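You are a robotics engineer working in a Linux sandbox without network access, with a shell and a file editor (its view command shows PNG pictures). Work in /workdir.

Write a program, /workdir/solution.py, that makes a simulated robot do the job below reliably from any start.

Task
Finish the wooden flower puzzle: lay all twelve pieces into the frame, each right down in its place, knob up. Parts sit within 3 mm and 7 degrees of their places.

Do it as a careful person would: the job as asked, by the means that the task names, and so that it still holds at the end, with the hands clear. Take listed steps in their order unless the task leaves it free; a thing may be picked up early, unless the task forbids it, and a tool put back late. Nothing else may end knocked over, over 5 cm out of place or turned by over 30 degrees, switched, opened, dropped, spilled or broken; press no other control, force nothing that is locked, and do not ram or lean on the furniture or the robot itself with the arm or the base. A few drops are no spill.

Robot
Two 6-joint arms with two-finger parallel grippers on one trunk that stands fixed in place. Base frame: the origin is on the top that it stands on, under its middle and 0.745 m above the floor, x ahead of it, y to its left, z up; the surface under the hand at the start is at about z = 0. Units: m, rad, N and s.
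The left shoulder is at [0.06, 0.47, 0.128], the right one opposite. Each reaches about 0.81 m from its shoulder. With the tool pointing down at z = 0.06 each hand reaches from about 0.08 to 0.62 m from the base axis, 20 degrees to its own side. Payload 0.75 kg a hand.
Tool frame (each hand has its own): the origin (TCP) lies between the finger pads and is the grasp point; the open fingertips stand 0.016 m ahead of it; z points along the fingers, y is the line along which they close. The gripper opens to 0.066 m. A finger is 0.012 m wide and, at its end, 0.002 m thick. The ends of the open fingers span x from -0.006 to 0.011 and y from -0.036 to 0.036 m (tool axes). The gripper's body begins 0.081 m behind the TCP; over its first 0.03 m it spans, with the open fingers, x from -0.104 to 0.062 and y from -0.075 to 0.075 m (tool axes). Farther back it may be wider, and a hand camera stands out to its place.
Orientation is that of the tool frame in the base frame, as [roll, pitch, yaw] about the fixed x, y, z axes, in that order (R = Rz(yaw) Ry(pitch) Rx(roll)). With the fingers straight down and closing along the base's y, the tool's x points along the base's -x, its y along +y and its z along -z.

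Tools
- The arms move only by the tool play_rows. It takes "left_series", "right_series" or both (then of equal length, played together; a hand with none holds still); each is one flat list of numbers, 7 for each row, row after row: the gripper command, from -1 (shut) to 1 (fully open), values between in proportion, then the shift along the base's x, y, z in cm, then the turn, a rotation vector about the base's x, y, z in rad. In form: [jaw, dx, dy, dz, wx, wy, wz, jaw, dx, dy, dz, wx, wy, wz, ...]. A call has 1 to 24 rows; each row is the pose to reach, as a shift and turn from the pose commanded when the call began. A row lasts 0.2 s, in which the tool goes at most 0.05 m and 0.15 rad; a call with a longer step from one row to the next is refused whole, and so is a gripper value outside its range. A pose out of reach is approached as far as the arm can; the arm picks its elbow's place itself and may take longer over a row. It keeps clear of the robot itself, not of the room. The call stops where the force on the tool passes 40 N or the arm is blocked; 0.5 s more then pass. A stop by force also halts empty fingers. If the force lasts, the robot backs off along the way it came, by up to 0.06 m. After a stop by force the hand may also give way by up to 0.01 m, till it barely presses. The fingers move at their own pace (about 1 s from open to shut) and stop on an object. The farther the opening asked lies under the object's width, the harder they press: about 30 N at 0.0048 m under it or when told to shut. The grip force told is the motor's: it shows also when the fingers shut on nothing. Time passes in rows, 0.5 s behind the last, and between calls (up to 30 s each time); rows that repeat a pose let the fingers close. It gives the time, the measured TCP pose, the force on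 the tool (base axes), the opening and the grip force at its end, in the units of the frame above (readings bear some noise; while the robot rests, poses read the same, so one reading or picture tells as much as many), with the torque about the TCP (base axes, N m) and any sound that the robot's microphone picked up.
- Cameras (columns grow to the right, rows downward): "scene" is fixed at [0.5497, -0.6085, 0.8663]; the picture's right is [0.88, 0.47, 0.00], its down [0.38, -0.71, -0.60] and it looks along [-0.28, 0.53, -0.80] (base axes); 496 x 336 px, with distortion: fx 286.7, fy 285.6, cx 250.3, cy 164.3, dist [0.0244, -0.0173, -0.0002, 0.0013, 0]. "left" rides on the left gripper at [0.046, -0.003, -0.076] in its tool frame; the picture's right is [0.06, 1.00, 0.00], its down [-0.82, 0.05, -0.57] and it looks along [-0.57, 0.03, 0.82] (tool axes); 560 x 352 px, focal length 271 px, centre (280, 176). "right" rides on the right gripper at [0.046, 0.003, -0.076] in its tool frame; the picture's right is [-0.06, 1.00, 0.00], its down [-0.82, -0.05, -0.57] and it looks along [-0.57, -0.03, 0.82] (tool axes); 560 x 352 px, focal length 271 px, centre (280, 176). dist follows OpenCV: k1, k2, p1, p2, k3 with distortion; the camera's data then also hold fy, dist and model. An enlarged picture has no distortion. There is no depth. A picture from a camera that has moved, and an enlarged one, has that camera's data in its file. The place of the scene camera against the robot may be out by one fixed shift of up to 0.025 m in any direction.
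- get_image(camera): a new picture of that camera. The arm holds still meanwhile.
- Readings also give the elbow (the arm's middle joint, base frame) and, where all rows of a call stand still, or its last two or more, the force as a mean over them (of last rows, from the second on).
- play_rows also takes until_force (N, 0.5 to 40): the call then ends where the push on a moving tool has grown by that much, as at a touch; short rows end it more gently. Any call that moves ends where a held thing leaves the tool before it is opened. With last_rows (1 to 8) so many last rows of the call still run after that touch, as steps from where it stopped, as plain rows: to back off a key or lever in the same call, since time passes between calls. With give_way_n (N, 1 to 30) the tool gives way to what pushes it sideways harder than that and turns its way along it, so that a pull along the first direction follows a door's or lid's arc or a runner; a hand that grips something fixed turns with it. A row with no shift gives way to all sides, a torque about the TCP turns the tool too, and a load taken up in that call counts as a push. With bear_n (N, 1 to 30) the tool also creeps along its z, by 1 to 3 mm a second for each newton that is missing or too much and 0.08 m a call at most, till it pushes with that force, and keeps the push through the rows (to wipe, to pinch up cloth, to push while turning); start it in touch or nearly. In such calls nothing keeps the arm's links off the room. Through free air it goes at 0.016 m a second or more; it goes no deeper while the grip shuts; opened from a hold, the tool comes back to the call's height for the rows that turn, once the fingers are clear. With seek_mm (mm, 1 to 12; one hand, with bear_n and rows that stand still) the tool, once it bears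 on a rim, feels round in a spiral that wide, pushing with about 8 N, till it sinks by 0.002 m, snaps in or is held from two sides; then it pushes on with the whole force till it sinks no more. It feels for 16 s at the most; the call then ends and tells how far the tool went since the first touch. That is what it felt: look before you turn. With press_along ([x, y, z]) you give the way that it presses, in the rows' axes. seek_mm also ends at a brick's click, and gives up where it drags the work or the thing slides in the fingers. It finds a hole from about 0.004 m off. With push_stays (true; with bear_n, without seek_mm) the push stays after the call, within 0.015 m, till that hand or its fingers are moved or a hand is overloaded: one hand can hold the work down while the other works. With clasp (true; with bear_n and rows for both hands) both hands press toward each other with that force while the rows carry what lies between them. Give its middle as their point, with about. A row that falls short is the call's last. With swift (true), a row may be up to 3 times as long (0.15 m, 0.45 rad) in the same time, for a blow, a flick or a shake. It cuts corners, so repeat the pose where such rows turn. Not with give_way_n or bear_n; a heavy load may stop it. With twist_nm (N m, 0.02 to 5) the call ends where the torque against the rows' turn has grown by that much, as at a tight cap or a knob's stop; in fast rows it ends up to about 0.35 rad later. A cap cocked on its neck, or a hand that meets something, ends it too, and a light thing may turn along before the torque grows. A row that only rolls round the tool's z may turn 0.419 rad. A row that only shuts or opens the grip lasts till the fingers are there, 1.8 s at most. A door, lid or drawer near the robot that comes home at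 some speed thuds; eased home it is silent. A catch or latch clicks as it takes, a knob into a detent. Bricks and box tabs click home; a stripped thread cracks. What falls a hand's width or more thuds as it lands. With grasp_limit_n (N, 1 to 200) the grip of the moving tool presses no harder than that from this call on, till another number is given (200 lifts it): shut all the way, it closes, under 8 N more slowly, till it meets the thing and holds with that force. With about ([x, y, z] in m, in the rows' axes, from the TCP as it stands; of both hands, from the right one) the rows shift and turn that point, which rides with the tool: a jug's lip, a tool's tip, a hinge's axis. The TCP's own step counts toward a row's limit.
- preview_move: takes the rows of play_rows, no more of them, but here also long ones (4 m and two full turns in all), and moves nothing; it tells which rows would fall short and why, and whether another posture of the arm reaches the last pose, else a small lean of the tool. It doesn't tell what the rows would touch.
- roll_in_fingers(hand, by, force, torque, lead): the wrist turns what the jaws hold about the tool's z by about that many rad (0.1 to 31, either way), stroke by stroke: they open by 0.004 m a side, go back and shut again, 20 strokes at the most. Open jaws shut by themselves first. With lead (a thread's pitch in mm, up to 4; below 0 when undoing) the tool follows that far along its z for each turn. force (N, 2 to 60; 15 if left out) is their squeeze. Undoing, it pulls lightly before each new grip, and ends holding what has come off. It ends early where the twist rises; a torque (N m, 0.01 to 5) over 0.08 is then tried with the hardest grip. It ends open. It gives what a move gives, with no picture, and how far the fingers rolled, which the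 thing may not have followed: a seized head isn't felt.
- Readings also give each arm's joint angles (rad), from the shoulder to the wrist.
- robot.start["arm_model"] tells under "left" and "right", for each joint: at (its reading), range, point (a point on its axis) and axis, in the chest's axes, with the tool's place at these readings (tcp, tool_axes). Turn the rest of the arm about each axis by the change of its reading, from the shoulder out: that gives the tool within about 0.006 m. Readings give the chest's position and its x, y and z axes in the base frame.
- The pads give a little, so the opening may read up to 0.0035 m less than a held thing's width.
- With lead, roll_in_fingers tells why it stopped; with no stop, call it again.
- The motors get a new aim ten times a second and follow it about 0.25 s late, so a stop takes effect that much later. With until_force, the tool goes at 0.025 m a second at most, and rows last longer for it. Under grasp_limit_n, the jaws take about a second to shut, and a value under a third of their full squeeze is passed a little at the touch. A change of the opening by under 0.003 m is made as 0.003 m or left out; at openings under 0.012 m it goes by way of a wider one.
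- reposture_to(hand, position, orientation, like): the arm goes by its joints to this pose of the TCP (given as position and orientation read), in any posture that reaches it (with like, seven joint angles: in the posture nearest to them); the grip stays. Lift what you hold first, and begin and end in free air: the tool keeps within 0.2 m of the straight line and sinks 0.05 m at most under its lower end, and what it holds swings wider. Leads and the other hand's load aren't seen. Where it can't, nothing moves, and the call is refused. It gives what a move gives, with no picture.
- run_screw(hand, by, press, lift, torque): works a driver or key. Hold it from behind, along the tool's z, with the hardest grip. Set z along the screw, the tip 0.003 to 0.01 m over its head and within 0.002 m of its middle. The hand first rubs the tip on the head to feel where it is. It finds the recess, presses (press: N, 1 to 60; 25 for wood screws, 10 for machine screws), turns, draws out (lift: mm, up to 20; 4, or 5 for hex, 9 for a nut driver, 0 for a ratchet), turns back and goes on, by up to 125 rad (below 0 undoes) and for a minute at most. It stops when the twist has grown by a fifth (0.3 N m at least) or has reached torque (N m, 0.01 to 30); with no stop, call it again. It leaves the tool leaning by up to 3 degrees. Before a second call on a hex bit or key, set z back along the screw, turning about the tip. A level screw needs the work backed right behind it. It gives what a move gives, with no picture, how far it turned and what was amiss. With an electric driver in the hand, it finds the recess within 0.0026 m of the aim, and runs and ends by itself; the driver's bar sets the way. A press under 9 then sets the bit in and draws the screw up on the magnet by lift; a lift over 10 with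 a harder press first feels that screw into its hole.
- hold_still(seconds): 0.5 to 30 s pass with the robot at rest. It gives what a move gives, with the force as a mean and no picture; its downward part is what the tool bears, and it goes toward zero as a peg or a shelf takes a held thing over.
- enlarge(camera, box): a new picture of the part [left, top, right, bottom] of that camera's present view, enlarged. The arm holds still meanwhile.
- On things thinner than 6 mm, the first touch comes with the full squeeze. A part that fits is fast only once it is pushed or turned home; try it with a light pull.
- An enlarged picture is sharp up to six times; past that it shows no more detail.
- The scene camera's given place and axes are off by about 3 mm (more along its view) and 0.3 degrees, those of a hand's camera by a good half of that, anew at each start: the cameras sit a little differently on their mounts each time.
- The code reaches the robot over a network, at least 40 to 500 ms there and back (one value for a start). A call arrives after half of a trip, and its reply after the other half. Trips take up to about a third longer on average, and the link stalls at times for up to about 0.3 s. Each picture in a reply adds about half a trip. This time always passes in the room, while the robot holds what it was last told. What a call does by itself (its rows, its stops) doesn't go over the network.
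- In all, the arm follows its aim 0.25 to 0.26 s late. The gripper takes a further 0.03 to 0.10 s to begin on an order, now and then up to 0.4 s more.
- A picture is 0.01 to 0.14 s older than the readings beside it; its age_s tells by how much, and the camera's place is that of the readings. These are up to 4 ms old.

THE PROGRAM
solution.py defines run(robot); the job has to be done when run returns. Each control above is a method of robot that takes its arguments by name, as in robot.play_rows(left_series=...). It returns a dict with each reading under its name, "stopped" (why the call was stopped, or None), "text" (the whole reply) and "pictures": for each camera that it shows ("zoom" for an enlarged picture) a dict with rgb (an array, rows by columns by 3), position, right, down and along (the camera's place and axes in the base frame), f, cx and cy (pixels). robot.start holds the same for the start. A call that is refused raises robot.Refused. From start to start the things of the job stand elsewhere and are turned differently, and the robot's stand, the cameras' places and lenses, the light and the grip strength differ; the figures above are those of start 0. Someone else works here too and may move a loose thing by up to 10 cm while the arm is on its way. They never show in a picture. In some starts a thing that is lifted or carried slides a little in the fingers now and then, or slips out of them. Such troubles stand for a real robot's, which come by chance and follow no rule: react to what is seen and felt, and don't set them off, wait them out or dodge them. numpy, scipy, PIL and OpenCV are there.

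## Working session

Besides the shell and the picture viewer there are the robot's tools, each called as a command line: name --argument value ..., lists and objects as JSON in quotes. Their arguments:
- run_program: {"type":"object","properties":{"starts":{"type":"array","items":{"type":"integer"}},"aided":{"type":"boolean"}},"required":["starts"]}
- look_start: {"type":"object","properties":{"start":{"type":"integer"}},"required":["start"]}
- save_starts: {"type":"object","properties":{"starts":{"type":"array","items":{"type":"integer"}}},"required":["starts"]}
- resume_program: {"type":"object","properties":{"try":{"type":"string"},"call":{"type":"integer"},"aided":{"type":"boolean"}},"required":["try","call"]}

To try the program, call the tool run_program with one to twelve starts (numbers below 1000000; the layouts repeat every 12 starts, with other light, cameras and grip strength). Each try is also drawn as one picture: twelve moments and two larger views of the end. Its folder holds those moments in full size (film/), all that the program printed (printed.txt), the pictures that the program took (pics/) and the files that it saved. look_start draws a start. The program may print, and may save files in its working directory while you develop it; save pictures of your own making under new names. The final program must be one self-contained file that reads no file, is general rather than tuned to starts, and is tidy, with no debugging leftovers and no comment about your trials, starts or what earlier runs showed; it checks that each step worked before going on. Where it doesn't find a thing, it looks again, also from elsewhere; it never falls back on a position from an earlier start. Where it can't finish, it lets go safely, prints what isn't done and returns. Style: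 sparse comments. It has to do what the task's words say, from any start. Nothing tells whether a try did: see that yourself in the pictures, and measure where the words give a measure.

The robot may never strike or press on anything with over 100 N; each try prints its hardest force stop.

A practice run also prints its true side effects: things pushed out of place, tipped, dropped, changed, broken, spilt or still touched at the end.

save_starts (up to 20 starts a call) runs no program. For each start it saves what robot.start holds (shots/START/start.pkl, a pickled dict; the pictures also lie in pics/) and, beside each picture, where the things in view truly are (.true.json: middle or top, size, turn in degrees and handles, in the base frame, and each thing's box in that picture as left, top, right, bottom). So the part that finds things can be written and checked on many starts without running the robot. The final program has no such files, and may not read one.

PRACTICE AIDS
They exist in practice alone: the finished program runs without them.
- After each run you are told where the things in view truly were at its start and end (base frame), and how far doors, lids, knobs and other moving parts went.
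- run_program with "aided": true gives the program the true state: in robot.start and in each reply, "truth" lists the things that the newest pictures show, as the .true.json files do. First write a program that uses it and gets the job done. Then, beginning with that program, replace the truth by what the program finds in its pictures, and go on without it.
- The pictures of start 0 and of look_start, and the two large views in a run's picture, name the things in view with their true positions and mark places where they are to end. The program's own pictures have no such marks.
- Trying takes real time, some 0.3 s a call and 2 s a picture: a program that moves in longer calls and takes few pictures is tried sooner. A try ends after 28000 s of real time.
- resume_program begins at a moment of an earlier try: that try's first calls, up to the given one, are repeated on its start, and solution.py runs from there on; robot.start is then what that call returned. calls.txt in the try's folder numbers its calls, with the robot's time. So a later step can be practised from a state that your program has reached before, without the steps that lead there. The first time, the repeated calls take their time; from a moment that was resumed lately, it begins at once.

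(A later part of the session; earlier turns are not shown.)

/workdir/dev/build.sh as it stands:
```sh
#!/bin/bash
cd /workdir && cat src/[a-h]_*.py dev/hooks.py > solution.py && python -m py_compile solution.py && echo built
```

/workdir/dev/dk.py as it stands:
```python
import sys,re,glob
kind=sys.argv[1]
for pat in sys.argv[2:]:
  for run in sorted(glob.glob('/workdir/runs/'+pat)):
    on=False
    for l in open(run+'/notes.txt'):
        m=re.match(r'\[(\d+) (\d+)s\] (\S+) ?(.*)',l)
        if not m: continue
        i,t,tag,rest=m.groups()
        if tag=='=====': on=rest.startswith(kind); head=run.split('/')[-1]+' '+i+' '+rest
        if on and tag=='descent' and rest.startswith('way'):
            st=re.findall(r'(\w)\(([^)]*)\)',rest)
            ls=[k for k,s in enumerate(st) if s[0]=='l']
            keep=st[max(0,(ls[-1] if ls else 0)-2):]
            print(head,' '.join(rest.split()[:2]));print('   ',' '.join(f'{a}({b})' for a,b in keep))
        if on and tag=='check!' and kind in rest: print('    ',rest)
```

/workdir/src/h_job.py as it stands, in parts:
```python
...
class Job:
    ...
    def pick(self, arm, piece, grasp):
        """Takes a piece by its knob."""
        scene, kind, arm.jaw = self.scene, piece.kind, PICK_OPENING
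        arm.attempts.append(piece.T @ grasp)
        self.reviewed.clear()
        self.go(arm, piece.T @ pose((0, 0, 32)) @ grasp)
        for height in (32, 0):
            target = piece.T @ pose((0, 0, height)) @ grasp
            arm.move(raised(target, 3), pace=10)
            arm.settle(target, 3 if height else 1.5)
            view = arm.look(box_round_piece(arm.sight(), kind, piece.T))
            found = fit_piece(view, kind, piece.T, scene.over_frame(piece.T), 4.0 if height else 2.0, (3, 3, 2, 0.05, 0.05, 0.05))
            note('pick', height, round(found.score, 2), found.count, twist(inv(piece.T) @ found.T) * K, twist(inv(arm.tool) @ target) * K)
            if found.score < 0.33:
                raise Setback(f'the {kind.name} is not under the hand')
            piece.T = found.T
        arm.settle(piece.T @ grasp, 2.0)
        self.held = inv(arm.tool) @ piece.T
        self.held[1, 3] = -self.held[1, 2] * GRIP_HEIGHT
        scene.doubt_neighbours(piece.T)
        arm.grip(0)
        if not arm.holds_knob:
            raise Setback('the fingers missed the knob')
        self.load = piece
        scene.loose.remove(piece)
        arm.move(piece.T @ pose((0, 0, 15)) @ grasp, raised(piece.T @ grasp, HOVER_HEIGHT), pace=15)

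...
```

```bash
cd /workdir; cat /tmp/a.txt; for s in 5 3 6; do echo "--- $s"; grep -v -E "track|search|sighted|survey|aim" runs/026_start$s/notes.txt | cut -c1-170 | grep -v "^\[[0-9]* [0-9]*s\] descent"; done
```

```text
0 [308. -21.] 162 0.1/0.1 0.0/0.3 0.0/0.2 0.1/0.0 0.2/0.1 0.1/0.2 0.1/0.1 0.1/0.1 0.0/0.1 0.0/0.0 0.0/0.1 0.1/0.1
1 [354.  -9.] -89 0.1/0.1 0.5/0.0 0.1/0.0 0.0/0.1 0.1/0.3 0.1/9.9 0.0/9.9 0.1/0.4 0.0/0.3 0.0/0.4 0.1/0.7 0.1/1.0
2 [334.  -9.] -176 0.3/0.0 0.2/0.3 0.0/0.2 0.1/0.1 0.5/0.0 0.1/0.1 0.1/0.3 0.1/0.3 0.0/0.1 0.0/0.0 0.1/0.1 0.0/0.1
3 [371. -35.] 3 0.0/0.5 0.1/0.1 0.0/0.0 0.0/0.5 0.2/0.3 0.7/0.3 0.5/0.2 0.2/0.2 0.1/0.2 0.1/0.5 0.3/0.5 0.4/0.3
4 [330.  80.] -90 0.2/0.1 9.9/0.1 0.6/0.0 0.1/0.0 0.8/0.3 0.1/0.3 0.2/0.1 0.3/0.1 0.2/0.0 0.1/0.1 0.1/0.1 0.1/0.1
5 [331. -28.] -86 0.1/0.0 0.3/0.1 0.1/0.0 0.0/0.1 0.1/0.2 0.1/9.9 0.0/9.9 0.0/0.4 0.0/0.3 0.0/0.4 0.1/1.4 0.1/1.2
6 [342.  -9.] -7 0.0/0.2 0.1/0.0 0.0/0.0 0.1/0.3 0.2/0.0 0.5/0.2 0.6/0.1 0.3/0.1 0.1/0.1 0.2/0.3 0.2/0.5 0.3/0.1
7 [326. -17.] -87 0.1/0.0 0.3/0.1 0.1/0.0 0.0/0.1 0.1/0.2 0.1/9.9 0.0/1.0 0.0/0.3 0.0/0.3 0.0/0.3 0.1/0.6 0.1/0.5
8 [341.  -6.] 17 0.0/0.3 0.0/0.0 0.0/0.0 0.0/0.3 0.3/0.2 9.9/0.2 0.8/0.1 0.3/0.1 0.2/0.1 0.3/0.1 0.4/0.1 0.5/0.1
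9 [403. -21.] 12 0.0/0.5 0.0/0.1 0.0/0.1 0.1/0.5 0.3/0.3 9.9/0.3 9.9/0.2 0.4/0.2 0.3/0.2 0.3/0.5 0.5/0.5 0.8/0.2
10 [318. -20.] -89 0.1/0.0 0.3/0.1 0.1/0.0 0.0/0.1 0.1/0.3 0.1/9.9 0.1/1.0 0.0/0.3 0.0/0.3 0.0/0.3 0.1/0.6 0.1/0.5
11 [323. -21.] -88 0.1/0.0 0.3/0.1 0.1/0.0 0.0/0.1 0.1/0.2 0.1/9.9 0.0/1.2 0.0/0.3 0.0/0.3 0.0/0.3 0.1/0.7 0.1/0.6
--- 5
[27 125s] inspect stalk 0.56 122 [  1.7  -2.3   0.5 -29.2 -14.3   4.5]
[27 125s] ===== stalk 4 left 0.27 None False [285.   0.]
[28 130s] pick 32 0.48 100 [-0.  -0.2 -0.4  3.   5.4 -2.7] [-0.1  0.2  2.   0.4  3.8  0.3]
[29 134s] pick 0 0.47 78 [ 0.1 -0.1  1.5 30.7 -3.3  3.4] [ 0.3 -0.3  0.5 -1.7  1.6  2.9]
[30 141s] held 0.82 46 [  0.2   0.4  -0.  -12.    0.    1.3]
[32 151s] held 0.71 46 [ 0.2  0.   0.1  4.6  2.6 -0.3]
[36 185s] check! stalk 4 0.96 0.49 121 2.1 [ -0.2   0.4   1.   -4.9 -15.2   4.1]
[38 198s] inspect stalk 0.67 123 [ -0.3   0.2  -0.8   2.4 -10.1  -3.4]
[38 198s] ===== stalk 4 right 0.07 None False [270.   0.]
[39 210s] pick 32 0.62 121 [  0.3  -0.5   0.3 -10.7   0.5   2.1] [ 1.5  3.1 -1.2 -0.4 -0.1  4.1]
[40 215s] pick 0 0.51 76 [ 0.2 -0.2 -0.1  6.1 -0.2  0.1] [ 1.2  0.  -1.4  2.4 -4.5 -0.3]
[41 220s] held 0.86 71 [  0.4   0.4  -0.  -13.6  -0.8  -0.4]
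[43 232s] held 0.84 70 [ 0.1 -0.   0.   5.8  1.  -0.8]
[47 267s] check! stalk 4 0.69 0.59 123 1.9 [-0.5 -0.  -0.9 16.1 -4.7  0.8]
[49 274s] inspect stalk 0.68 123 [ -0.2  -0.   -0.8   4.4 -12.2   1. ]
[49 274s] ===== stalk 4 right 0.07 None False [105.   0.]
[50 280s] pick 32 0.63 114 [ 0.1 -0.   0.1  5.8 -1.1 -1.6] [ 1.3  0.4  0.   4.6  5.4 -4.8]
[51 285s] pick 0 0.54 84 [ -0.1  -0.1  -0.5 -38.4  -3.1  -3.1] [-0.8 -0.5 -3.1 -2.7 -6.2 -1. ]
[52 290s] held 0.85 77 [ 0.  -1.5  0.7 34.5 15.1 12.6]
[54 301s] held 0.79 77 [ 0.1  0.  -0.   1.2  0.8  2.3]
[58 328s] check! stalk 4 0.46 0.57 123 1.9 [ 0.1  0.  -0.9 -1.3  1.6  1.9]
[60 342s] inspect stalk 0.49 122 [-0.7 -0.1  0.3  2.3 13.8 -2.3]
[60 342s] ===== stalk 4 left 0.24 None False [285.   0.]
[61 347s] pick 32 0.49 103 [  0.4  -0.6  -0.5   6.4 -15.2   3.3] [ 3.2  1.5 -0.3 -1.3  2.2 -8. ]
[62 349s] pick 0 0.49 78 [-0.1 -0.4 -0.5  0.8  4.5 -2.1] [-0.1  1.1  0.3 -4.5 -1.2 -4.2]
[63 354s] held 0.83 47 [  0.5   0.7   0.8   3.  -12.9   7.4]
[65 362s] held 0.72 47 [-0.1  0.1  0.3 -4.2 -3.7  3. ]
[69 393s] check! stalk 4 1.04 0.51 121 2.1 [ -0.    0.4   1.2  -8.4 -14.4   9.8]
[71 395s] check! stalk 4 0.34 0.53 120 2.0 [-0.5  0.  -0.7 -0.6  0.6  6.5]
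[73 409s] inspect stalk 0.68 123 [  0.1   0.2  -0.8   3.4 -10.3  -0.8]
[73 409s] ===== stalk 4 right 0.07 None False [105.   0.]
[74 414s] pick 32 0.62 113 [ 0.1 -0.2  0.3 -5.3 -2.4 -1.1] [ 1.3  0.7 -1.9 -0.5 -5.1 -0.8]
[75 419s] pick 0 0.55 89 [  0.1  -0.2  -0.4 -20.   -2.   -1.4] [ 0.6 -0.8 -1.1 -0.2 -2.   2.2]
[76 424s] held 0.84 76 [ 0.  -0.8 -0.  19.9 10.2  4.9]
[78 435s] held 0.82 76 [-0.1 -0.   0.  -1.5 -3.9  1. ]
[82 463s] check! stalk 4 0.64 0.57 123 1.9 [-0.1  0.  -1.  13.  -3.4  0.4]
[82 468s] END cpu 75 real 473 calls 389
--- 3
[27 122s] inspect stalk 0.27 101 [  31.9  -47.6   15.  -116.6 -407.3 -113.1]
[28 125s] inspect stalk 0.09 104 [  42.1  -44.7    0.2  314.5 -149.7 3091.9]
[30 129s] inspect stalk 0.17 107 [  38.1  -42.9   14.5 -313.3 -367.5 -163.2]
[31 132s] SETBACK the stalk is not where it was
[33 138s] inspect stalk 0.48 123 [  8.7  -1.1 -16.9 159.4 151.7  13.4]
[33 138s] ===== stalk 4 left 0.52 None False [270.   20.6]
[34 147s] pick 32 0.51 122 [ -0.8  -0.8  -0.1 -28.7   2.9   3.5] [-1.9 -3.9  0.9 -3.6 11.4  5.4]
[35 151s] pick 0 0.5 93 [ -1.4   0.1  -0.1   9.   16.2 -16.4] [-0.6 -1.4 -0.7 -4.6  8.2 -1.4]
[36 162s] held 0.74 82 [ -0.3   0.9  -0.1   7.4 -15.4  30.2]
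[38 174s] held 0.72 82 [-0.1 -0.1 -0.  -1.4 -0.5  1.5]
[42 209s] check! stalk 4 0.59 0.61 122 2.0 [-0.3  0.1  0.8  7.4  7.7  0.6]
[44 214s] inspect stalk 0.56 123 [ 0.2  0.6 -0.7  5.9  0.9 -4. ]
[44 214s] ===== stalk 4 right 0.24 None False [255.   0.]
[45 225s] pick 32 0.61 100 [ -0.1  -0.2   1.2 -13.6   7.8  -0. ] [ 1.6  0.7  1.5  3.  -1.1  0.1]
[46 230s] pick 0 0.52 72 [-0.1  0.1  0.2  0.9  3.8 -3. ] [ 0.9 -1.6  0.1  7.7  0.6  3.5]
[47 234s] held 0.81 54 [-1.  -0.2 -1.1 -9.5 -8.5  1.4]
[49 244s] held 0.82 53 [-0.1  0.   0.2 -1.  -1.1 -0.6]
[53 281s] check! stalk 4 0.39 0.56 122 2.0 [-0.2 -0.3 -0.8  3.8  0.5  3.3]
[55 286s] inspect stalk 0.53 123 [-0.2 -0.1 -0.6  5.6  1.  -1.9]
[55 286s] ===== stalk 4 right 0.24 None False [255.   0.]
[56 298s] pick 32 0.62 99 [ -0.5  -0.1   0.6 -12.6   7.2   0.9] [ 1.9  0.6 -2.5  0.5  2.6  0.3]
[57 302s] pick 0 0.52 73 [ 0.3  0.2  0.3 -0.7  3.3 -3. ] [ 1.5 -1.1  0.4  5.7 -2.3 -1.2]
[58 306s] held 0.82 59 [ -0.6   0.2   0.6  -6.1 -29.5   0.5]
[60 316s] held 0.81 60 [-0.1  0.   0.   0.4  1.3  0.4]
[64 350s] check! stalk 4 0.32 0.58 122 1.9 [-0.4 -0.4 -0.6  3.7  0.5  3.4]
[66 355s] inspect stalk 0.53 123 [-0.1 -0.1 -0.6  6.4 -1.2 -2. ]
[66 355s] ===== stalk 4 right 0.46 None False [90.  0.]
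[67 360s] pick 32 0.55 123 [-0.   0.1  0.2  3.7 -1.4 -0.8] [ 1.3 -0.2 -0.7  4.9  4.3  7.8]
[68 361s] pick 0 0.51 104 [-0.1 -0.1 -0.3 -9.2  3.3 -0.4] [ 1.2 -1.3 -0.6  6.2  2.3  8. ]
[69 366s] held 0.92 83 [ 1.3  0.1  0.6 30.9 -7.1  2.4]
[71 375s] held 0.91 83 [-0.   0.  -0.   0.8  1.1 -0.3]
[75 403s] check! stalk 4 0.55 0.55 122 1.9 [-0.9 -0.6  0.7  9.4  6.7  6. ]
[77 409s] inspect stalk 0.52 123 [ 0.1  0.6 -0.7  6.7  1.5 -4.6]
[77 409s] ===== stalk 4 right 0.25 None False [255.   0.]
[78 421s] pick 32 0.62 100 [ -0.4   0.    0.9 -11.8   9.1   0.2] [ 1.9 -0.8  2.8  5.3 -7.6 -3. ]
[79 425s] pick 0 0.5 73 [ 0.2 -0.1  0.  -3.2  3.9 -2.3] [ 1.8 -0.  -0.9 -2.9  0.4 -2.5]
[80 431s] held 0.83 53 [ -0.8   1.   -0.2  13.4 -23.8  -2.4]
[82 441s] held 0.8 54 [-0.1 -0.  -0.  -0.5 -2.2  0.6]
[86 477s] check! stalk 4 0.4 0.57 122 2.0 [-0.7 -0.6  0.4  8.   5.4  4.8]
[86 482s] END cpu 72 real 483 calls 391
--- 6
[27 120s] inspect stalk 0.65 123 [ -1.2  -0.6   1.   -4.1 -12.5  -7. ]
[27 120s] ===== stalk 4 left 0.07 None False [270.    6.9]
[28 132s] pick 32 0.31 122 [ -0.4  -0.9  -0.2 -26.7   1.5   1.7] [-0.9 -1.3 -0.8  2.3 -3.   0.1]
[28 132s] SETBACK the stalk is not under the hand
[30 144s] inspect stalk 0.66 123 [-0.   0.2 -0.1 -3.5  2.7 -0.2]
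[30 144s] ===== stalk 4 left 0.22 None False [105.   -6.9]
[31 149s] pick 32 0.69 106 [-0.  -0.2  0.2  8.7  3.2  0.2] [ 0.5 -0.5  0.2  5.1 -1.5 -5.3]
[32 152s] pick 0 0.65 83 [ -0.2  -0.    0.  -21.2   0.3  -0.3] [-0.1 -0.2  0.3 -8.8  2.3  0.4]
[33 165s] held 0.86 62 [ 0.1  0.1  0.1  2.1 -7.4  1.9]
[35 171s] held 0.84 62 [-0.2  0.   0.  -2.  -6.3 -0.2]
[39 204s] check! stalk 4 0.49 0.53 121 2.1 [-0.8 -0.6 -0.5  2.4 -8.   5.3]
[41 216s] inspect stalk 0.56 123 [ 0.1  0.3 -0.7 12.3  2.1 -2.3]
[41 216s] ===== stalk 4 right 0.18 None False [255.   0.]
[42 227s] pick 32 0.6 89 [  0.    0.2   0.8 -14.2  11.3  -0.7] [-2.3  0.8  0.1  3.5 -3.6 -0.3]
[43 230s] pick 0 0.53 70 [ 0.3 -0.5 -0.  -4.4  0.3 -0.9] [-0.9 -0.6 -0.9  0.6 -3.4 -3.1]
[44 234s] held 0.87 36 [ -0.2  -0.3   0.1   0.5 -10.8  -3. ]
[46 243s] held 0.84 36 [ -0.3  -0.1  -0.3   4.  -11.7   3.5]
[50 277s] check! stalk 4 0.35 0.6 123 2.0 [-0.6 -0.3 -0.5  4.3 -2.   0.9]
[52 289s] inspect stalk 0.5 122 [ 0.1 -0.3 -0.9  4.  -0.9  0.7]
[52 289s] ===== stalk 4 left 0.09 None False [270.    6.9]
[53 294s] pick 32 0.51 122 [-0.2  0.3  0.2  4.7 -2.7  0.7] [-1.  -2.9  0.2  3.4  0.6  0. ]
[54 299s] pick 0 0.58 67 [-0.2 -0.3 -0.5 13.   8.2 -3.9] [-1.8 -0.8  0.   0.4 -5.2 -0.1]
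[55 304s] held 0.85 76 [  0.1   0.7   0.5 -48.8   2.8  -1.5]
[57 313s] held 0.83 77 [-0.1 -0.  -0.  -2.5 -1.2  0.5]
[61 340s] check! stalk 4 0.46 0.52 121 2.1 [-0.5 -0.5 -0.6  0.8 -5.8  2.6]
[63 352s] inspect stalk 0.57 123 [ 0.1  0.1 -0.6 10.3  1.4 -1.6]
[63 352s] ===== stalk 4 right 0.18 None False [255.   0.]
[64 363s] pick 32 0.59 87 [ -0.3  -0.1   0.5 -16.4  12.2  -0.9] [-2.   1.3 -2.1  4.1  1.6 -0.4]
[65 368s] pick 0 0.53 70 [-0.1  0.   0.3  1.3  1.6 -1.8] [-0.1 -0.5 -1.4  1.3  2.7 -2. ]
[66 372s] held 0.86 39 [ -0.   -0.3  -1.2  -3.2 -13.3   5.9]
[68 382s] held 0.85 40 [-0.  -0.3 -0.7 -8.1 -8.1  2.9]
[72 413s] check! stalk 4 0.53 0.59 123 2.0 [-0.4 -0.2 -0.7  9.1 -4.6  0.3]
[74 426s] inspect stalk 0.49 122 [ 0.1 -0.4 -0.9 -0.5 -3.   1.6]
[74 426s] ===== stalk 4 left 0.09 None False [270.    6.9]
[75 430s] pick 32 0.51 122 [ 0.   0.2 -0.   6.3 -0.4  0.5] [-0.6 -1.  -2.5  0.2 -9.2 -0.6]
[76 434s] pick 0 0.55 74 [-0.3 -0.1  0.   3.4  1.3 -0.4] [-0.9 -0.1 -0.8 -2.3 -2.8  0.2]
[77 438s] held 0.83 50 [ -0.   -2.    0.1 -29.5   0.5  -2.8]
[79 446s] held 0.83 49 [ 0.1 -0.  -0.1 -1.5  1.1 -1.2]
[83 470s] check! stalk 4 0.46 0.52 121 2.2 [-0.8 -0.5 -0.6  1.5 -5.8  3.7]
[83 475s] END cpu 76 real 469 calls 379
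```

```bash
cd /workdir; python dev/dk.py stalk '026_*' | cut -c1-900
```

```text
026_start3 33 stalk 4 left 0.52 None False [270.   20.6] way36 cam-14
    l(0.0 0.3 z6.7 y-1 t-1 F1) l(0.1 -0.1 z6.2 y-1 t-2 F3) l(-0.4 -0.3 z3.9 y1 t-2 F1) s(-2.4 -0.3 z3.8 y2 t106 F-1) p(-2.4 -0.3 z3.8 y2 t106 F3) s(-2.2 -0.3 z3.2 y1 t104 F5) s(-2.1 -0.3 z3.1 y3 t100 F4) s(0.7 -0.1 z3.3 y2 t87 F3) s(0.9 0.0 z3.0 y4 t87 F0) p(0.9 0.0 z2.9 y4 t87 F1) p(0.9 0.0 z2.8 y4 t87 F4) v(0.9 -0.1 z0.3 y-2 t66 F7) v(1.2 -0.2 z-0.4 y-4 t34 F3) v(1.5 -0.3 z-0.7 y-4 t17 F4) v(1.9 -0.5 z-0.6 y-4 t-12 F4)
     stalk 4 0.59 0.61 122 2.0 [-0.3  0.1  0.8  7.4  7.7  0.6]
026_start3 44 stalk 4 right 0.24 None False [255.   0.] way159 cam121
    l(0.3 0.2 z5.8 y3 t10 F0) l(-0.0 0.2 z5.2 y4 t13 F2) l(-0.0 0.1 z4.5 y4 t14 F0) s(-1.6 0.5 z4.2 y4 t120 F1) p(-1.6 0.6 z4.1 y4 t120 F5) s(-1.8 0.7 z4.1 y4 t120 F4) s(-1.7 0.6 z4.0 y4 t118 F2) s(-0.8 1.0 z3.9 y9 t113 F1) p(-0.4 1.3 z3.8 y10 t111 F2) s(-0.4 1.3 z3.8 y10 t111 F2) v(0.7 1.3 z2.4 y5 t86 F2) v(0.8 1.2 z0.9 y4 t58 F1) v(0.7 1.2 z0.1 y2 t32 F4) v(1.1 1.0 z-0.3 y1 t6 F4)
     stalk 4 0.39 0.56 122 2.0 [-0.2 -0.3 -0.8  3.8  0.5  3.3]
026_start3 55 stalk 4 right 0.24 None False [255.   0.] way159 cam121
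    l(-2.2 -1.4 z8.3 y-3 t-5 F2) l(-2.2 -1.1 z7.0 y-3 t-5 F2) l(-1.2 -0.7 z4.6 y-4 t-6 F3) s(-3.3 -0.6 z4.5 y-5 t103 F3) s(-2.1 -0.2 z4.5 y-3 t99 F1) p(-0.8 0.4 z4.5 y-2 t92 F1) p(-0.8 0.4 z4.3 y-2 t92 F1) p(-0.8 0.4 z4.0 y-1 t93 F5) s(-1.4 0.4 z3.9 y-3 t96 F7) s(-1.4 0.5 z3.9 y-3 t97 F6) s(-0.3 0.8 z3.7 y-5 t93 F3) v(0.5 1.1 z2.8 y-7 t76 F1) v(1.4 0.7 z1.4 y-5 t52 F2) v(1.3 0.5 z0.3 y-10 t26 F3) v(1.6 0.6 z-0.3 y-4 t-1 F4)
     stalk 4 0.32 0.58 122 1.9 [-0.4 -0.4 -0.6  3.7  0.5  3.4]
026_start3 66 stalk 4 right 0.46 None False [90.  0.] way158 cam-75
    l(0.9 -0.5 z7.1 y4 t10 F0) l(0.8 -0.2 z5.4 y2 t11 F0) l(0.8 -0.2 z4.9 y2 t11 F0) s(-1.4 -0.5 z4.8 y1 t117 F-2) p(-1.3 -0.6 z4.7 y2 t116 F1) p(-1.5 -0.6 z3.8 y2 t116 F2) s(-1.7 -0.5 z3.4 y1 t118 F1) p(-1.8 -0.6 z2.9 y1 t119 F3) s(-1.5 -0.7 z2.8 y5 t119 F1) p(-1.3 -0.8 z2.6 y5 t118 F2) s(-0.8 -0.7 z2.1 y6 t115 F2) s(0.3 -0.3 z1.8 y4 t110 F0) p(0.6 -0.3 z1.5 y4 t109 F3) v(2.5 0.2 z0.2 y1 t83 F1) v(2.9 0.4 z-0.4 y1 t53 F3) v(3.3 0.2 z-1.0 y1 t26 F5) v(3.9 -0.0 z-1.1 y1 t-2 F5)
     stalk 4 0.55 0.55 122 1.9 [-0.9 -0.6  0.7  9.4  6.7  6. ]
026_start3 77 stalk 4 right 0.25 None False [255.   0.] way158 cam120
    l(0.0 0.3 z5.7 y2 t8 F-0) l(-0.1 0.3 z5.2 y2 t10 F1) l(-0.3 0.3 z4.4 y4 t10 F4) s(-2.7 0.8 z3.8 y5 t123 F4) s(-2.5 0.7 z3.7 y5 t121 F1) p(-2.5 0.8 z3.7 y6 t121 F4) s(-0.8 1.7 z3.0 y7 t111 F0) p(-0.7 1.6 z2.3 y7 t112 F1) p(-0.9 1.6 z1.9 y7 t115 F3) s(-0.9 1.6 z1.8 y7 t115 F1) p(-0.9 1.6 z1.8 y7 t115 F3) s(-0.9 1.6 z1.2 y10 t114 F3) v(0.8 1.6 z0.5 y4 t85 F1) v(1.1 1.8 z-0.2 y7 t62 F3) v(1.5 1.6 z-0.8 y8 t28 F6) v(2.2 1.2 z-1.0 y4 t0 F4)
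     stalk 4 0.4 0.57 122 2.0 [-0.7 -0.6  0.4  8.   5.4  4.8]
026_start5 27 stalk 4 left 0.27 None False [285.   0.] way128 cam60
    l(0.3 0.5 z7.3 y-2 t-4 F-1) l(0.2 0.0 z6.4 y-2 t-5 F-1) l(0.5 0.5 z4.7 y-3 t-5 F-0) s(-1.9 0.6 z3.8 y-1 t105 F1) p(-2.0 0.7 z3.4 y-1 t106 F1) p(-1.8 0.9 z2.8 y-1 t105 F1) p(-2.3 0.8 z1.5 y-2 t109 F2) s(-2.3 0.9 z1.4 y-2 t106 F1) p(-2.2 0.9 z1.3 y-3 t106 F2) s(-2.2 0.9 z1.3 y-0 t102 F-1) p(-2.2 0.9 z1.3 y-0 t102 F2) s(-2.2 1.0 z1.2 y1 t100 F4) s(-2.2 1.0 z1.1 y4 t98 F0) p(-2.2 0.9 z1.0 y4 t98 F3) v(-2.0 1.3 z0.4 y1 t70 F3) v(-1.7 1.6 z-0.3 y8 t48 F3) v(-1.5 1.9 z-0.7 y4 t23 F4) v(-1.0 1.7 z-0.8 y7 t-4 F4)
     stalk 4 0.96 0.49 121 2.1 [ -0.2   0.4   1.   -4.9 -15.2   4.1]
026_start5 38 stalk 4 right 0.07 None False [270.   0.] way-104 cam-157
    l(0.3 -0.4 z5.5 y1 t6 F1) l(0.1 -0.5 z5.1 y1 t6 F1) l(0.1 -0.4 z4.9 y1 t6 F2) s(-1.6 0.0 z4.5 y-1 t112 F3) s(-1.5 0.0 z4.5 y-0 t111 F-1) p(-1.5 -0.0 z4.4 y-2 t111 F1) p(-1.5 -0.0 z4.4 y-2 t111 F4) s(-1.6 0.5 z3.8 y-7 t102 F3) s(-1.7 0.4 z2.8 y-8 t101 F2) s(-1.5 0.3 z2.6 y-9 t92 F1) p(-1.5 0.3 z2.5 y-9 t92 F2) v(-0.9 -0.6 z1.6 y-9 t73 F0) v(-0.7 -0.7 z1.0 y-12 t48 F2) v(-0.4 -0.7 z0.6 y-12 t30 F3) v(-0.3 -0.7 z-0.1 y-14 t3 F3) p(-0.4 -0.7 z-0.2 y-15 t3 F3)
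     stalk 4 0.69 0.59 123 1.9 [-0.5 -0.  -0.9 16.1 -4.7  0.8]
026_start5 49 stalk 4 right 0.07 None False [105.   0.] way-104 cam9
    l(-0.0 -0.5 z6.9 y6 t6 F-0) l(0.0 -0.3 z5.8 y6 t6 F1) l(-0.2 -0.4 z5.0 y6 t6 F1) s(-1.8 -0.1 z4.5 y4 t113 F1) p(-1.8 -0.1 z4.3 y4 t113 F3) s(-1.1 -1.5 z2.7 y4 t107 F-0) p(-1.1 -1.5 z2.7 y4 t107 F1) p(-1.1 -1.4 z2.4 y4 t107 F3) s(-1.8 -0.6 z0.4 y-2 t105 F5) s(-1.6 -0.5 z0.3 y-7 t97 F3) s(-1.4 -0.7 z0.2 y-7 t96 F3) v(-0.6 -1.4 z0.1 y-11 t70 F-2) v(-0.2 -1.4 z-0.3 y-15 t44 F2) v(0.3 -1.5 z-0.5 y-9 t16 F2) v(0.6 -1.9 z-0.5 y-13 t-5 F4)
     stalk 4 0.46 0.57 123 1.9 [ 0.1  0.  -0.9 -1.3  1.6  1.9]
026_start5 60 stalk 4 left 0.24 None False [285.   0.] way127 cam60
    l(-0.1 0.7 z5.9 y-8 t6 F0) l(0.2 0.4 z5.2 y-8 t6 F2) l(-0.6 0.4 z4.4 y-10 t9 F1) s(-2.1 0.8 z3.6 y-6 t114 F-2) p(-2.1 0.8 z3.6 y-6 t114 F1) p(-2.1 0.7 z3.2 y-6 t113 F3) s(-2.0 0.5 z2.9 y-6 t113 F1) p(-1.8 0.3 z1.5 y-7 t115 F3) s(-1.9 0.4 z1.4 y-5 t113 F2) s(-1.1 1.0 z1.4 y-4 t107 F1) p(-1.1 1.0 z1.4 y-4 t107 F3) s(-1.2 1.0 z1.0 y3 t101 F4) v(0.1 1.6 z0.8 y5 t80 F0) v(0.1 1.8 z0.0 y3 t50 F4) v(0.3 2.3 z-0.6 y3 t25 F6) v(0.6 2.3 z-0.6 y0 t4 F4)
     stalk 4 1.04 0.51 121 2.1 [ -0.    0.4   1.2  -8.4 -14.4   9.8]
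     stalk 4 0.34 0.53 120 2.0 [-0.5  0.  -0.7 -0.6  0.6  6.5]
026_start5 73 stalk 4 right 0.07 None False [105.   0.] way-104 cam8
    l(0.1 0.0 z7.2 y3 t1 F0) l(0.1 -0.1 z5.6 y3 t1 F0) l(-0.3 -0.1 z4.5 y3 t1 F1) s(-2.0 -0.7 z3.6 y1 t109 F0) p(-1.9 -0.7 z3.6 y1 t109 F2) s(-1.4 -0.6 z3.3 y1 t107 F3) s(-0.2 -0.6 z2.7 y-5 t96 F-1) p(-0.2 -0.7 z2.5 y-5 t95 F0) p(-0.4 -0.9 z1.3 y-5 t94 F3) s(-0.5 -0.8 z0.9 y-5 t94 F5) s(-0.4 -0.6 z0.8 y-9 t89 F5) v(0.8 -2.0 z0.9 y-10 t67 F-2) v(1.1 -2.0 z0.6 y-11 t45 F1) v(1.2 -1.8 z0.1 y-14 t22 F2) v(1.0 -1.8 z-0.5 y-12 t-1 F3) p(0.9 -1.8 z-0.6 y-12 t-2 F5)
     stalk 4 0.64 0.57 123 1.9 [-0.1  0.  -1.  13.  -3.4  0.4]
026_start6 30 stalk 4 left 0.22 None False [105.   -6.9] way46 cam158
    l(0.3 1.4 z5.6 y5 t7 F1) l(0.3 1.4 z5.5 y5 t7 F-0) l(0.3 1.1 z4.4 y5 t7 F1) s(-1.4 1.1 z3.6 y5 t109 F1) p(-0.9 1.1 z3.4 y4 t106 F1) p(-0.9 1.1 z3.4 y4 t106 F3) s(0.7 2.0 z3.0 y5 t98 F1) p(0.6 1.6 z2.4 y5 t97 F3) s(0.6 1.6 z2.4 y5 t95 F-1) p(0.7 1.7 z2.5 y5 t95 F1) p(0.8 1.7 z2.5 y5 t95 F0) p(0.9 1.3 z2.3 y6 t94 F4) s(0.8 1.2 z0.7 y4 t91 F4) s(0.8 1.2 z0.7 y4 t87 F7) v(1.1 1.2 z0.3 y6 t63 F5) v(1.3 1.3 z-0.1 y7 t41 F4) v(1.3 1.2 z-0.4 y5 t17 F3) v(1.7 1.2 z-0.7 y5 t-5 F2) p(1.7 1.2 z-0.8 y5 t-7 F4)
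     stalk 4 0.49 0.53 121 2.1 [-0.8 -0.6 -0.5  2.4 -8.   5.3]
026_start6 41 stalk 4 right 0.18 None False [255.   0.] way174 cam136
    l(-1.0 0.1 z7.0 y1 t9 F2) l(-1.3 0.1 z5.7 y3 t11 F1) l(-2.0 0.3 z5.3 y0 t15 F5) s(-4.0 0.4 z5.2 y2 t126 F4) s(-3.4 0.2 z5.1 y2 t123 F2) s(1.6 0.9 z2.0 y3 t104 F-3) p(2.0 0.9 z2.0 y3 t102 F-2) p(1.8 0.9 z1.7 y3 t105 F0) p(1.8 0.9 z1.5 y3 t105 F1) p(1.9 0.7 z0.9 y2 t105 F2) v(1.8 0.8 z0.0 y5 t89 F4) v(2.0 1.2 z-0.7 y9 t63 F1) v(2.7 0.7 z-0.8 y5 t31 F7) v(3.4 0.3 z-0.8 y10 t-1 F5)
     stalk 4 0.35 0.6 123 2.0 [-0.6 -0.3 -0.5  4.3 -2.   0.9]
026_start6 52 stalk 4 left 0.09 None False [270.    6.9] way46 cam-7
    l(0.1 -0.9 z7.3 y0 t-4 F-0) l(0.1 -0.7 z5.3 y-1 t-5 F1) l(-0.0 -0.8 z4.3 y-1 t-5 F-0) s(-1.7 -0.7 z3.5 y0 t101 F3) s(-1.3 -0.7 z3.5 y1 t98 F4) s(-1.0 -0.6 z3.5 y2 t97 F-1) p(0.4 -0.4 z2.9 y2 t91 F1) p(0.1 -0.4 z1.9 y1 t90 F1) p(0.2 -0.5 z0.4 y1 t90 F4) s(0.2 -0.4 z0.3 y3 t85 F5) s(0.2 -0.4 z0.4 y3 t85 F-2) p(0.2 -0.4 z0.4 y3 t85 F2) v(0.2 -0.2 z-0.1 y1 t62 F6) v(0.5 0.1 z-0.5 y3 t37 F6) v(0.7 0.1 z-0.9 y1 t20 F4) v(1.3 -0.6 z-1.1 y3 t-3 F4)
     stalk 4 0.46 0.52 121 2.1 [-0.5 -0.5 -0.6  0.8 -5.8  2.6]
026_start6 63 stalk 4 right 0.18 None False [255.   0.] way175 cam137
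    l(-0.3 -0.2 z7.8 y-3 t19 F2) l(-0.8 -0.2 z6.6 y-2 t24 F3) l(-0.6 -0.3 z5.7 y-3 t24 F5) s(-2.7 -0.3 z5.8 y-1 t134 F4) s(-0.9 0.2 z4.8 y0 t125 F3) s(1.3 -0.0 z3.9 y3 t114 F-1) p(1.3 -0.0 z3.8 y3 t114 F1) p(1.5 -0.0 z3.2 y2 t115 F2) v(1.4 0.2 z1.4 y2 t94 F-0) v(1.5 0.5 z-0.0 y3 t61 F4) v(1.8 0.8 z-0.7 y6 t36 F5) v(2.5 0.5 z-0.7 y9 t5 F4)
     stalk 4 0.53 0.59 123 2.0 [-0.4 -0.2 -0.7  9.1 -4.6  0.3]
026_start6 74 stalk 4 left 0.09 None False [270.    6.9] way46 cam-7
    l(-0.7 -0.6 z7.9 y-0 t-8 F0) l(-0.4 -0.7 z6.9 y-0 t-10 F2) l(-0.6 -0.6 z4.9 y4 t-10 F1) s(-2.2 -0.1 z4.7 y6 t94 F0) p(-1.4 -0.3 z3.8 y6 t91 F3) s(-1.4 -0.4 z3.7 y6 t91 F1) p(-1.4 -0.4 z3.7 y6 t91 F2) s(-0.9 -0.2 z3.0 y6 t89 F5) s(-0.9 -0.2 z3.0 y6 t85 F8) s(0.9 -0.2 z2.4 y7 t75 F2) v(1.0 -0.1 z-0.2 y7 t55 F5) v(1.1 0.1 z-1.0 y9 t24 F3) v(1.3 0.2 z-1.2 y6 t-4 F4)
     stalk 4 0.46 0.52 121 2.2 [-0.8 -0.5 -0.6  1.5 -5.8  3.7]
```

```bash
cd /workdir; sed -i 's/if found.score < 0.33:/if found.score < 0.27:/' src/h_job.py; grep -n "0.27" src/h_job.py; dev/build.sh; rm -rf backup/src_d; cp -r src backup/src_d; cat dev/sm.py
```

```text
234:            if found.score > 0.27:
296:            if found.score < 0.27:
319:        if found.score < 0.27:
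built
import sys,re,glob
for pat in sys.argv[1:]:
  for run in sorted(glob.glob('/workdir/runs/'+pat)):
    print('##',run.split('/')[-1]);line='';last=None;rep=0
    out=[]
    for l in open(run+'/notes.txt'):
        m=re.match(r'\[(\d+) (\d+)s\] (\S+) ?(.*)',l)
        if not m: continue
        i,t,tag,rest=m.groups()
        if tag=='=====':
            out.append(line);p=rest.split('[');line=f"{i}/{t}s {p[0].replace('None ','').replace('False ','')}[{' '.join(p[1].split())}"
        elif tag=='aim': line+=' room'+rest.split()[-1]
        elif tag=='descent':
            st=re.findall(r'(\w)\(([^)]*)\)',rest)
            if rest.startswith('way') and st: line+=f" <{rest.split()[0]} r{sum(s[0]=='r' for s in st)} {st[-1][1].split()[2]}>"
        elif tag=='check!':
            w=rest.split('[')[0].split();line+=f" c{w[-5]}:{w[-4]}/{w[-3]}"
        elif tag=='check':
            w=rest.split('[')[0].split()
            if w[-4]=='None' or float(w[-4])>1: line+=f" (c{w[-5]}:{w[-4]}/{w[-3]})"
        elif tag in('SETBACK','INTRUDER','STOP','SOUND','END'): line+=f' {tag}@{i} {rest[:50]}'
        elif tag=='survey': line+=' SURVEY'
    out.append(line)
    prev=None;n=0
    for o in out:
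        key=(o.split()[1:3] if o else None, 'frame does not show' in o)
        if key==prev and key[1]: n+=1;continue
        if n: print('   ... x',n)
        n=0;prev=key;print(o[:330])
```

run_program --starts '[4,9,7,8]' --aided true

```text
start 4: the program ran to its end; ended at 1477 s after 1377 calls; force stops 0; side effects: none; picture: runs/027_start4/film.png
truly, at the start (base frame, m): puzzle frame middle [0.33, 0.08, 0.009], turned -90.0 degrees; yellow petal piece middle [0.482, 0.283, 0.022], turned -166.0 degrees; yellow petal piece middle [0.356, 0.318, 0.022], turned -156.0 degrees; yellow petal piece middle [0.276, 0.514, 0.02], turned -17.0 degrees; yellow petal piece middle [0.429, -0.283, 0.022], turned 110.0 degrees; yellow petal piece middle [0.356, -0.305, 0.022], turned -78.0 degrees; yellow petal piece middle [0.083, -0.185, 0.014], turned 129.0 degrees; orange middle piece middle [0.35, -0.145, 0.022], turned -80.0 degrees; large leaf piece middle [0.357, 0.407, 0.022], turned -65.0 degrees; long leaf piece middle [0.406, -0.092, 0.022], turned -175.0 degrees; broad leaf piece middle [0.281, -0.271, 0.022], turned -143.0 degrees; small leaf piece middle [0.275, 0.376, 0.022], turned 91.0 degrees; brown stalk piece middle [0.45, 0.5, 0.022], turned 101.0 degrees; puzzle parts board middle [0.35, 0.388, 0.004], turned -86.0 degrees; puzzle pieces board middle [0.35, -0.215, 0.004], turned -90.0 degrees
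truly, at the end (base frame, m): puzzle frame middle [0.328, 0.075, 0.009], turned -91.0 degrees; yellow petal piece middle [0.349, 0.039, 0.027], turned 111.0 degrees; yellow petal piece middle [0.388, 0.033, 0.027], turned 51.0 degrees; yellow petal piece middle [0.338, -0.029, 0.027], turned -130.0 degrees; yellow petal piece middle [0.376, -0.035, 0.027], turned -70.0 degrees; yellow petal piece middle [0.324, 0.008, 0.027], turned 169.0 degrees; yellow petal piece middle [0.402, -0.004, 0.027], turned -9.0 degrees; orange middle piece middle [0.362, 0.001, 0.027], turned -10.0 degrees; large leaf piece middle [0.255, 0.099, 0.027], turned -100.0 degrees; long leaf piece middle [0.333, 0.176, 0.027], turned 17.0 degrees; broad leaf piece middle [0.36, 0.115, 0.027], turned -11.0 degrees; small leaf piece middle [0.287, 0.042, 0.027], turned -112.0 degrees; brown stalk piece middle [0.29, 0.135, 0.027], turned -52.0 degrees; yellow t-shirt middle [0.305, -0.486, 0.028], its own corners (two of the hem, then the upper outer ends) [[0.242, -0.468, 0.002], [0.271, -0.555, 0.002], [0.301, -0.582, 0.001], [0.261, -0.404, 0.001]], the middle of its top edge [0.405, -0.507, 0.002], 20% lying open; puzzle parts board middle [0.35, 0.388, 0.004], turned -86.0 degrees; puzzle pieces board middle [0.35, -0.215, 0.004], turned -90.0 degrees
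Setback: the broad leaf is not under the hand
Setback: the broad leaf is not where it was
All twelve pieces lie in their places.

start 9: the program ran to its end; ended at 1134 s after 917 calls; force stops 0; side effects: none; picture: runs/027_start9/film.png
truly, at the start (base frame, m): puzzle frame middle [0.403, -0.021, 0.009], turned 12.0 degrees; yellow petal piece middle [0.446, 0.19, 0.022], turned 45.0 degrees; yellow petal piece middle [0.362, 0.221, 0.022], turned 1.0 degrees; yellow petal piece middle [0.212, 0.332, 0.018], turned 89.0 degrees; yellow petal piece middle [0.445, -0.414, 0.022], turned -56.0 degrees; yellow petal piece middle [0.342, -0.431, 0.022], turned 69.0 degrees; yellow petal piece middle [0.213, -0.259, 0.018], turned 145.0 degrees; orange middle piece middle [0.358, -0.297, 0.022], turned 147.0 degrees; large leaf piece middle [0.349, 0.375, 0.022], turned 104.0 degrees; long leaf piece middle [0.429, -0.266, 0.022], turned -115.0 degrees; broad leaf piece middle [0.206, -0.358, 0.018], turned 180.0 degrees; small leaf piece middle [0.249, 0.256, 0.022], turned 75.0 degrees; brown stalk piece middle [0.484, 0.288, 0.022], turned 37.0 degrees; puzzle parts board middle [0.356, 0.27, 0.004], turned -85.0 degrees; puzzle pieces board middle [0.35, -0.315, 0.004], turned -90.0 degrees
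truly, at the end (base frame, m): puzzle frame middle [0.397, -0.023, 0.009], turned 13.0 degrees; yellow petal piece middle [0.491, 0.051, 0.027], turned 35.0 degrees; yellow petal piece middle [0.455, 0.067, 0.027], turned 96.0 degrees; yellow petal piece middle [0.423, 0.045, 0.027], turned 156.0 degrees; yellow petal piece middle [0.462, -0.011, 0.027], turned -85.0 degrees; yellow petal piece middle [0.426, 0.005, 0.027], turned -145.0 degrees; yellow petal piece middle [0.495, 0.012, 0.027], turned -25.0 degrees; orange middle piece middle [0.459, 0.028, 0.027], turned 94.0 degrees; large leaf piece middle [0.393, -0.1, 0.027], turned 5.0 degrees; long leaf piece middle [0.298, -0.044, 0.027], turned 122.0 degrees; broad leaf piece middle [0.35, -0.002, 0.027], turned 93.0 degrees; small leaf piece middle [0.44, -0.056, 0.027], turned -7.0 degrees; brown stalk piece middle [0.349, -0.075, 0.027], turned 52.0 degrees; puzzle pieces board middle [0.35, -0.315, 0.004], turned -90.0 degrees; yellow t-shirt middle [0.305, -0.586, 0.028], its own corners (two of the hem, then the upper outer ends) [[0.242, -0.568, 0.002], [0.271, -0.655, 0.002], [0.301, -0.682, 0.001], [0.261, -0.504, 0.001]], the middle of its top edge [0.405, -0.607, 0.002], 20% lying open; puzzle parts board middle [0.356, 0.27, 0.004], turned -85.0 degrees
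All twelve pieces lie in their places.

start 7: the program ran to its end; ended at 1180 s after 929 calls; force stops 0; side effects: none; picture: runs/027_start7/film.png
truly, at the start (base frame, m): puzzle frame middle [0.326, -0.017, 0.009], turned -87.0 degrees; yellow petal piece middle [0.473, 0.172, 0.019], turned 103.0 degrees; yellow petal piece middle [0.356, 0.186, 0.022], turned -31.0 degrees; yellow petal piece middle [0.236, 0.321, 0.022], turned -23.0 degrees; yellow petal piece middle [0.468, -0.394, 0.022], turned -30.0 degrees; yellow petal piece middle [0.361, -0.368, 0.022], turned -4.0 degrees; yellow petal piece middle [0.262, -0.311, 0.022], turned 23.0 degrees; orange middle piece middle [0.348, -0.23, 0.022], turned -101.0 degrees; large leaf piece middle [0.346, 0.336, 0.022], turned -64.0 degrees; long leaf piece middle [0.48, -0.32, 0.022], turned 175.0 degrees; broad leaf piece middle [0.206, -0.382, 0.018], turned -160.0 degrees; small leaf piece middle [0.257, 0.244, 0.022], turned 71.0 degrees; brown stalk piece middle [0.418, 0.321, 0.022], turned -84.0 degrees; puzzle parts board middle [0.334, 0.282, 0.004], turned -89.0 degrees; puzzle pieces board middle [0.356, -0.333, 0.004], turned -89.0 degrees
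truly, at the end (base frame, m): puzzle frame middle [0.321, -0.016, 0.009], turned -88.0 degrees; yellow petal piece middle [0.383, -0.055, 0.027], turned 54.0 degrees; yellow petal piece middle [0.343, -0.051, 0.027], turned 114.0 degrees; yellow petal piece middle [0.321, -0.083, 0.027], turned 174.0 degrees; yellow petal piece middle [0.376, -0.123, 0.027], turned -66.0 degrees; yellow petal piece middle [0.399, -0.091, 0.027], turned -5.0 degrees; yellow petal piece middle [0.337, -0.119, 0.027], turned -126.0 degrees; orange middle piece middle [0.359, -0.088, 0.027], turned 174.0 degrees; large leaf piece middle [0.246, 0.002, 0.027], turned -96.0 degrees; long leaf piece middle [0.319, 0.085, 0.027], turned 20.0 degrees; broad leaf piece middle [0.35, 0.026, 0.027], turned -7.0 degrees; small leaf piece middle [0.281, -0.053, 0.027], turned -108.0 degrees; brown stalk piece middle [0.279, 0.041, 0.027], turned -48.0 degrees; puzzle pieces board middle [0.356, -0.333, 0.004], turned -89.0 degrees; puzzle parts board middle [0.334, 0.282, 0.004], turned -89.0 degrees; yellow t-shirt middle [0.305, -0.586, 0.028], its own corners (two of the hem, then the upper outer ends) [[0.242, -0.568, 0.002], [0.271, -0.655, 0.002], [0.301, -0.682, 0.001], [0.261, -0.504, 0.001]], the middle of its top edge [0.405, -0.607, 0.002], 20% lying open
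Setback: the petal is not under the hand
Setback: the petal is not where it was
All twelve pieces lie in their places.

start 8: the program ran to its end; ended at 1168 s after 1008 calls; force stops 0; side effects: none; picture: runs/027_start8/film.png
truly, at the start (base frame, m): puzzle frame middle [0.341, -0.006, 0.009], turned 17.0 degrees; yellow petal piece middle [0.46, 0.185, 0.022], turned -27.0 degrees; yellow petal piece middle [0.378, 0.241, 0.022], turned -156.0 degrees; yellow petal piece middle [0.267, 0.398, 0.022], turned 36.0 degrees; yellow petal piece middle [0.428, -0.398, 0.022], turned 167.0 degrees; yellow petal piece middle [0.386, -0.31, 0.022], turned 24.0 degrees; yellow petal piece middle [0.269, -0.262, 0.022], turned -110.0 degrees; orange middle piece middle [0.356, -0.2, 0.022], turned -144.0 degrees; large leaf piece middle [0.381, 0.363, 0.022], turned 74.0 degrees; long leaf piece middle [0.469, -0.297, 0.022], turned -165.0 degrees; broad leaf piece middle [0.204, -0.394, 0.014], turned -67.0 degrees; small leaf piece middle [0.263, 0.276, 0.022], turned 4.0 degrees; brown stalk piece middle [0.49, 0.341, 0.02], turned 30.0 degrees; puzzle parts board middle [0.35, 0.275, 0.004], turned -90.0 degrees; puzzle pieces board middle [0.35, -0.315, 0.004], turned -90.0 degrees
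truly, at the end (base frame, m): puzzle frame middle [0.339, -0.006, 0.009], turned 17.0 degrees; yellow petal piece middle [0.428, 0.075, 0.027], turned 39.0 degrees; yellow petal piece middle [0.391, 0.089, 0.027], turned 99.0 degrees; yellow petal piece middle [0.36, 0.064, 0.027], turned 160.0 degrees; yellow petal piece middle [0.403, 0.011, 0.027], turned -81.0 degrees; yellow petal piece middle [0.434, 0.036, 0.027], turned -21.0 degrees; yellow petal piece middle [0.366, 0.025, 0.027], turned -141.0 degrees; orange middle piece middle [0.396, 0.05, 0.027], turned -141.0 degrees; large leaf piece middle [0.341, -0.083, 0.027], turned 10.0 degrees; long leaf piece middle [0.242, -0.034, 0.027], turned 126.0 degrees; broad leaf piece middle [0.291, 0.012, 0.027], turned 98.0 degrees; small leaf piece middle [0.384, -0.036, 0.027], turned -2.0 degrees; brown stalk piece middle [0.294, -0.062, 0.027], turned 56.0 degrees; puzzle pieces board middle [0.35, -0.315, 0.004], turned -90.0 degrees; yellow t-shirt middle [0.305, -0.586, 0.028], its own corners (two of the hem, then the upper outer ends) [[0.242, -0.568, 0.002], [0.271, -0.655, 0.002], [0.301, -0.682, 0.001], [0.261, -0.504, 0.001]], the middle of its top edge [0.405, -0.607, 0.002], 20% lying open; puzzle parts board middle [0.35, 0.275, 0.004], turned -90.0 degrees
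All twelve pieces lie in their places.
```

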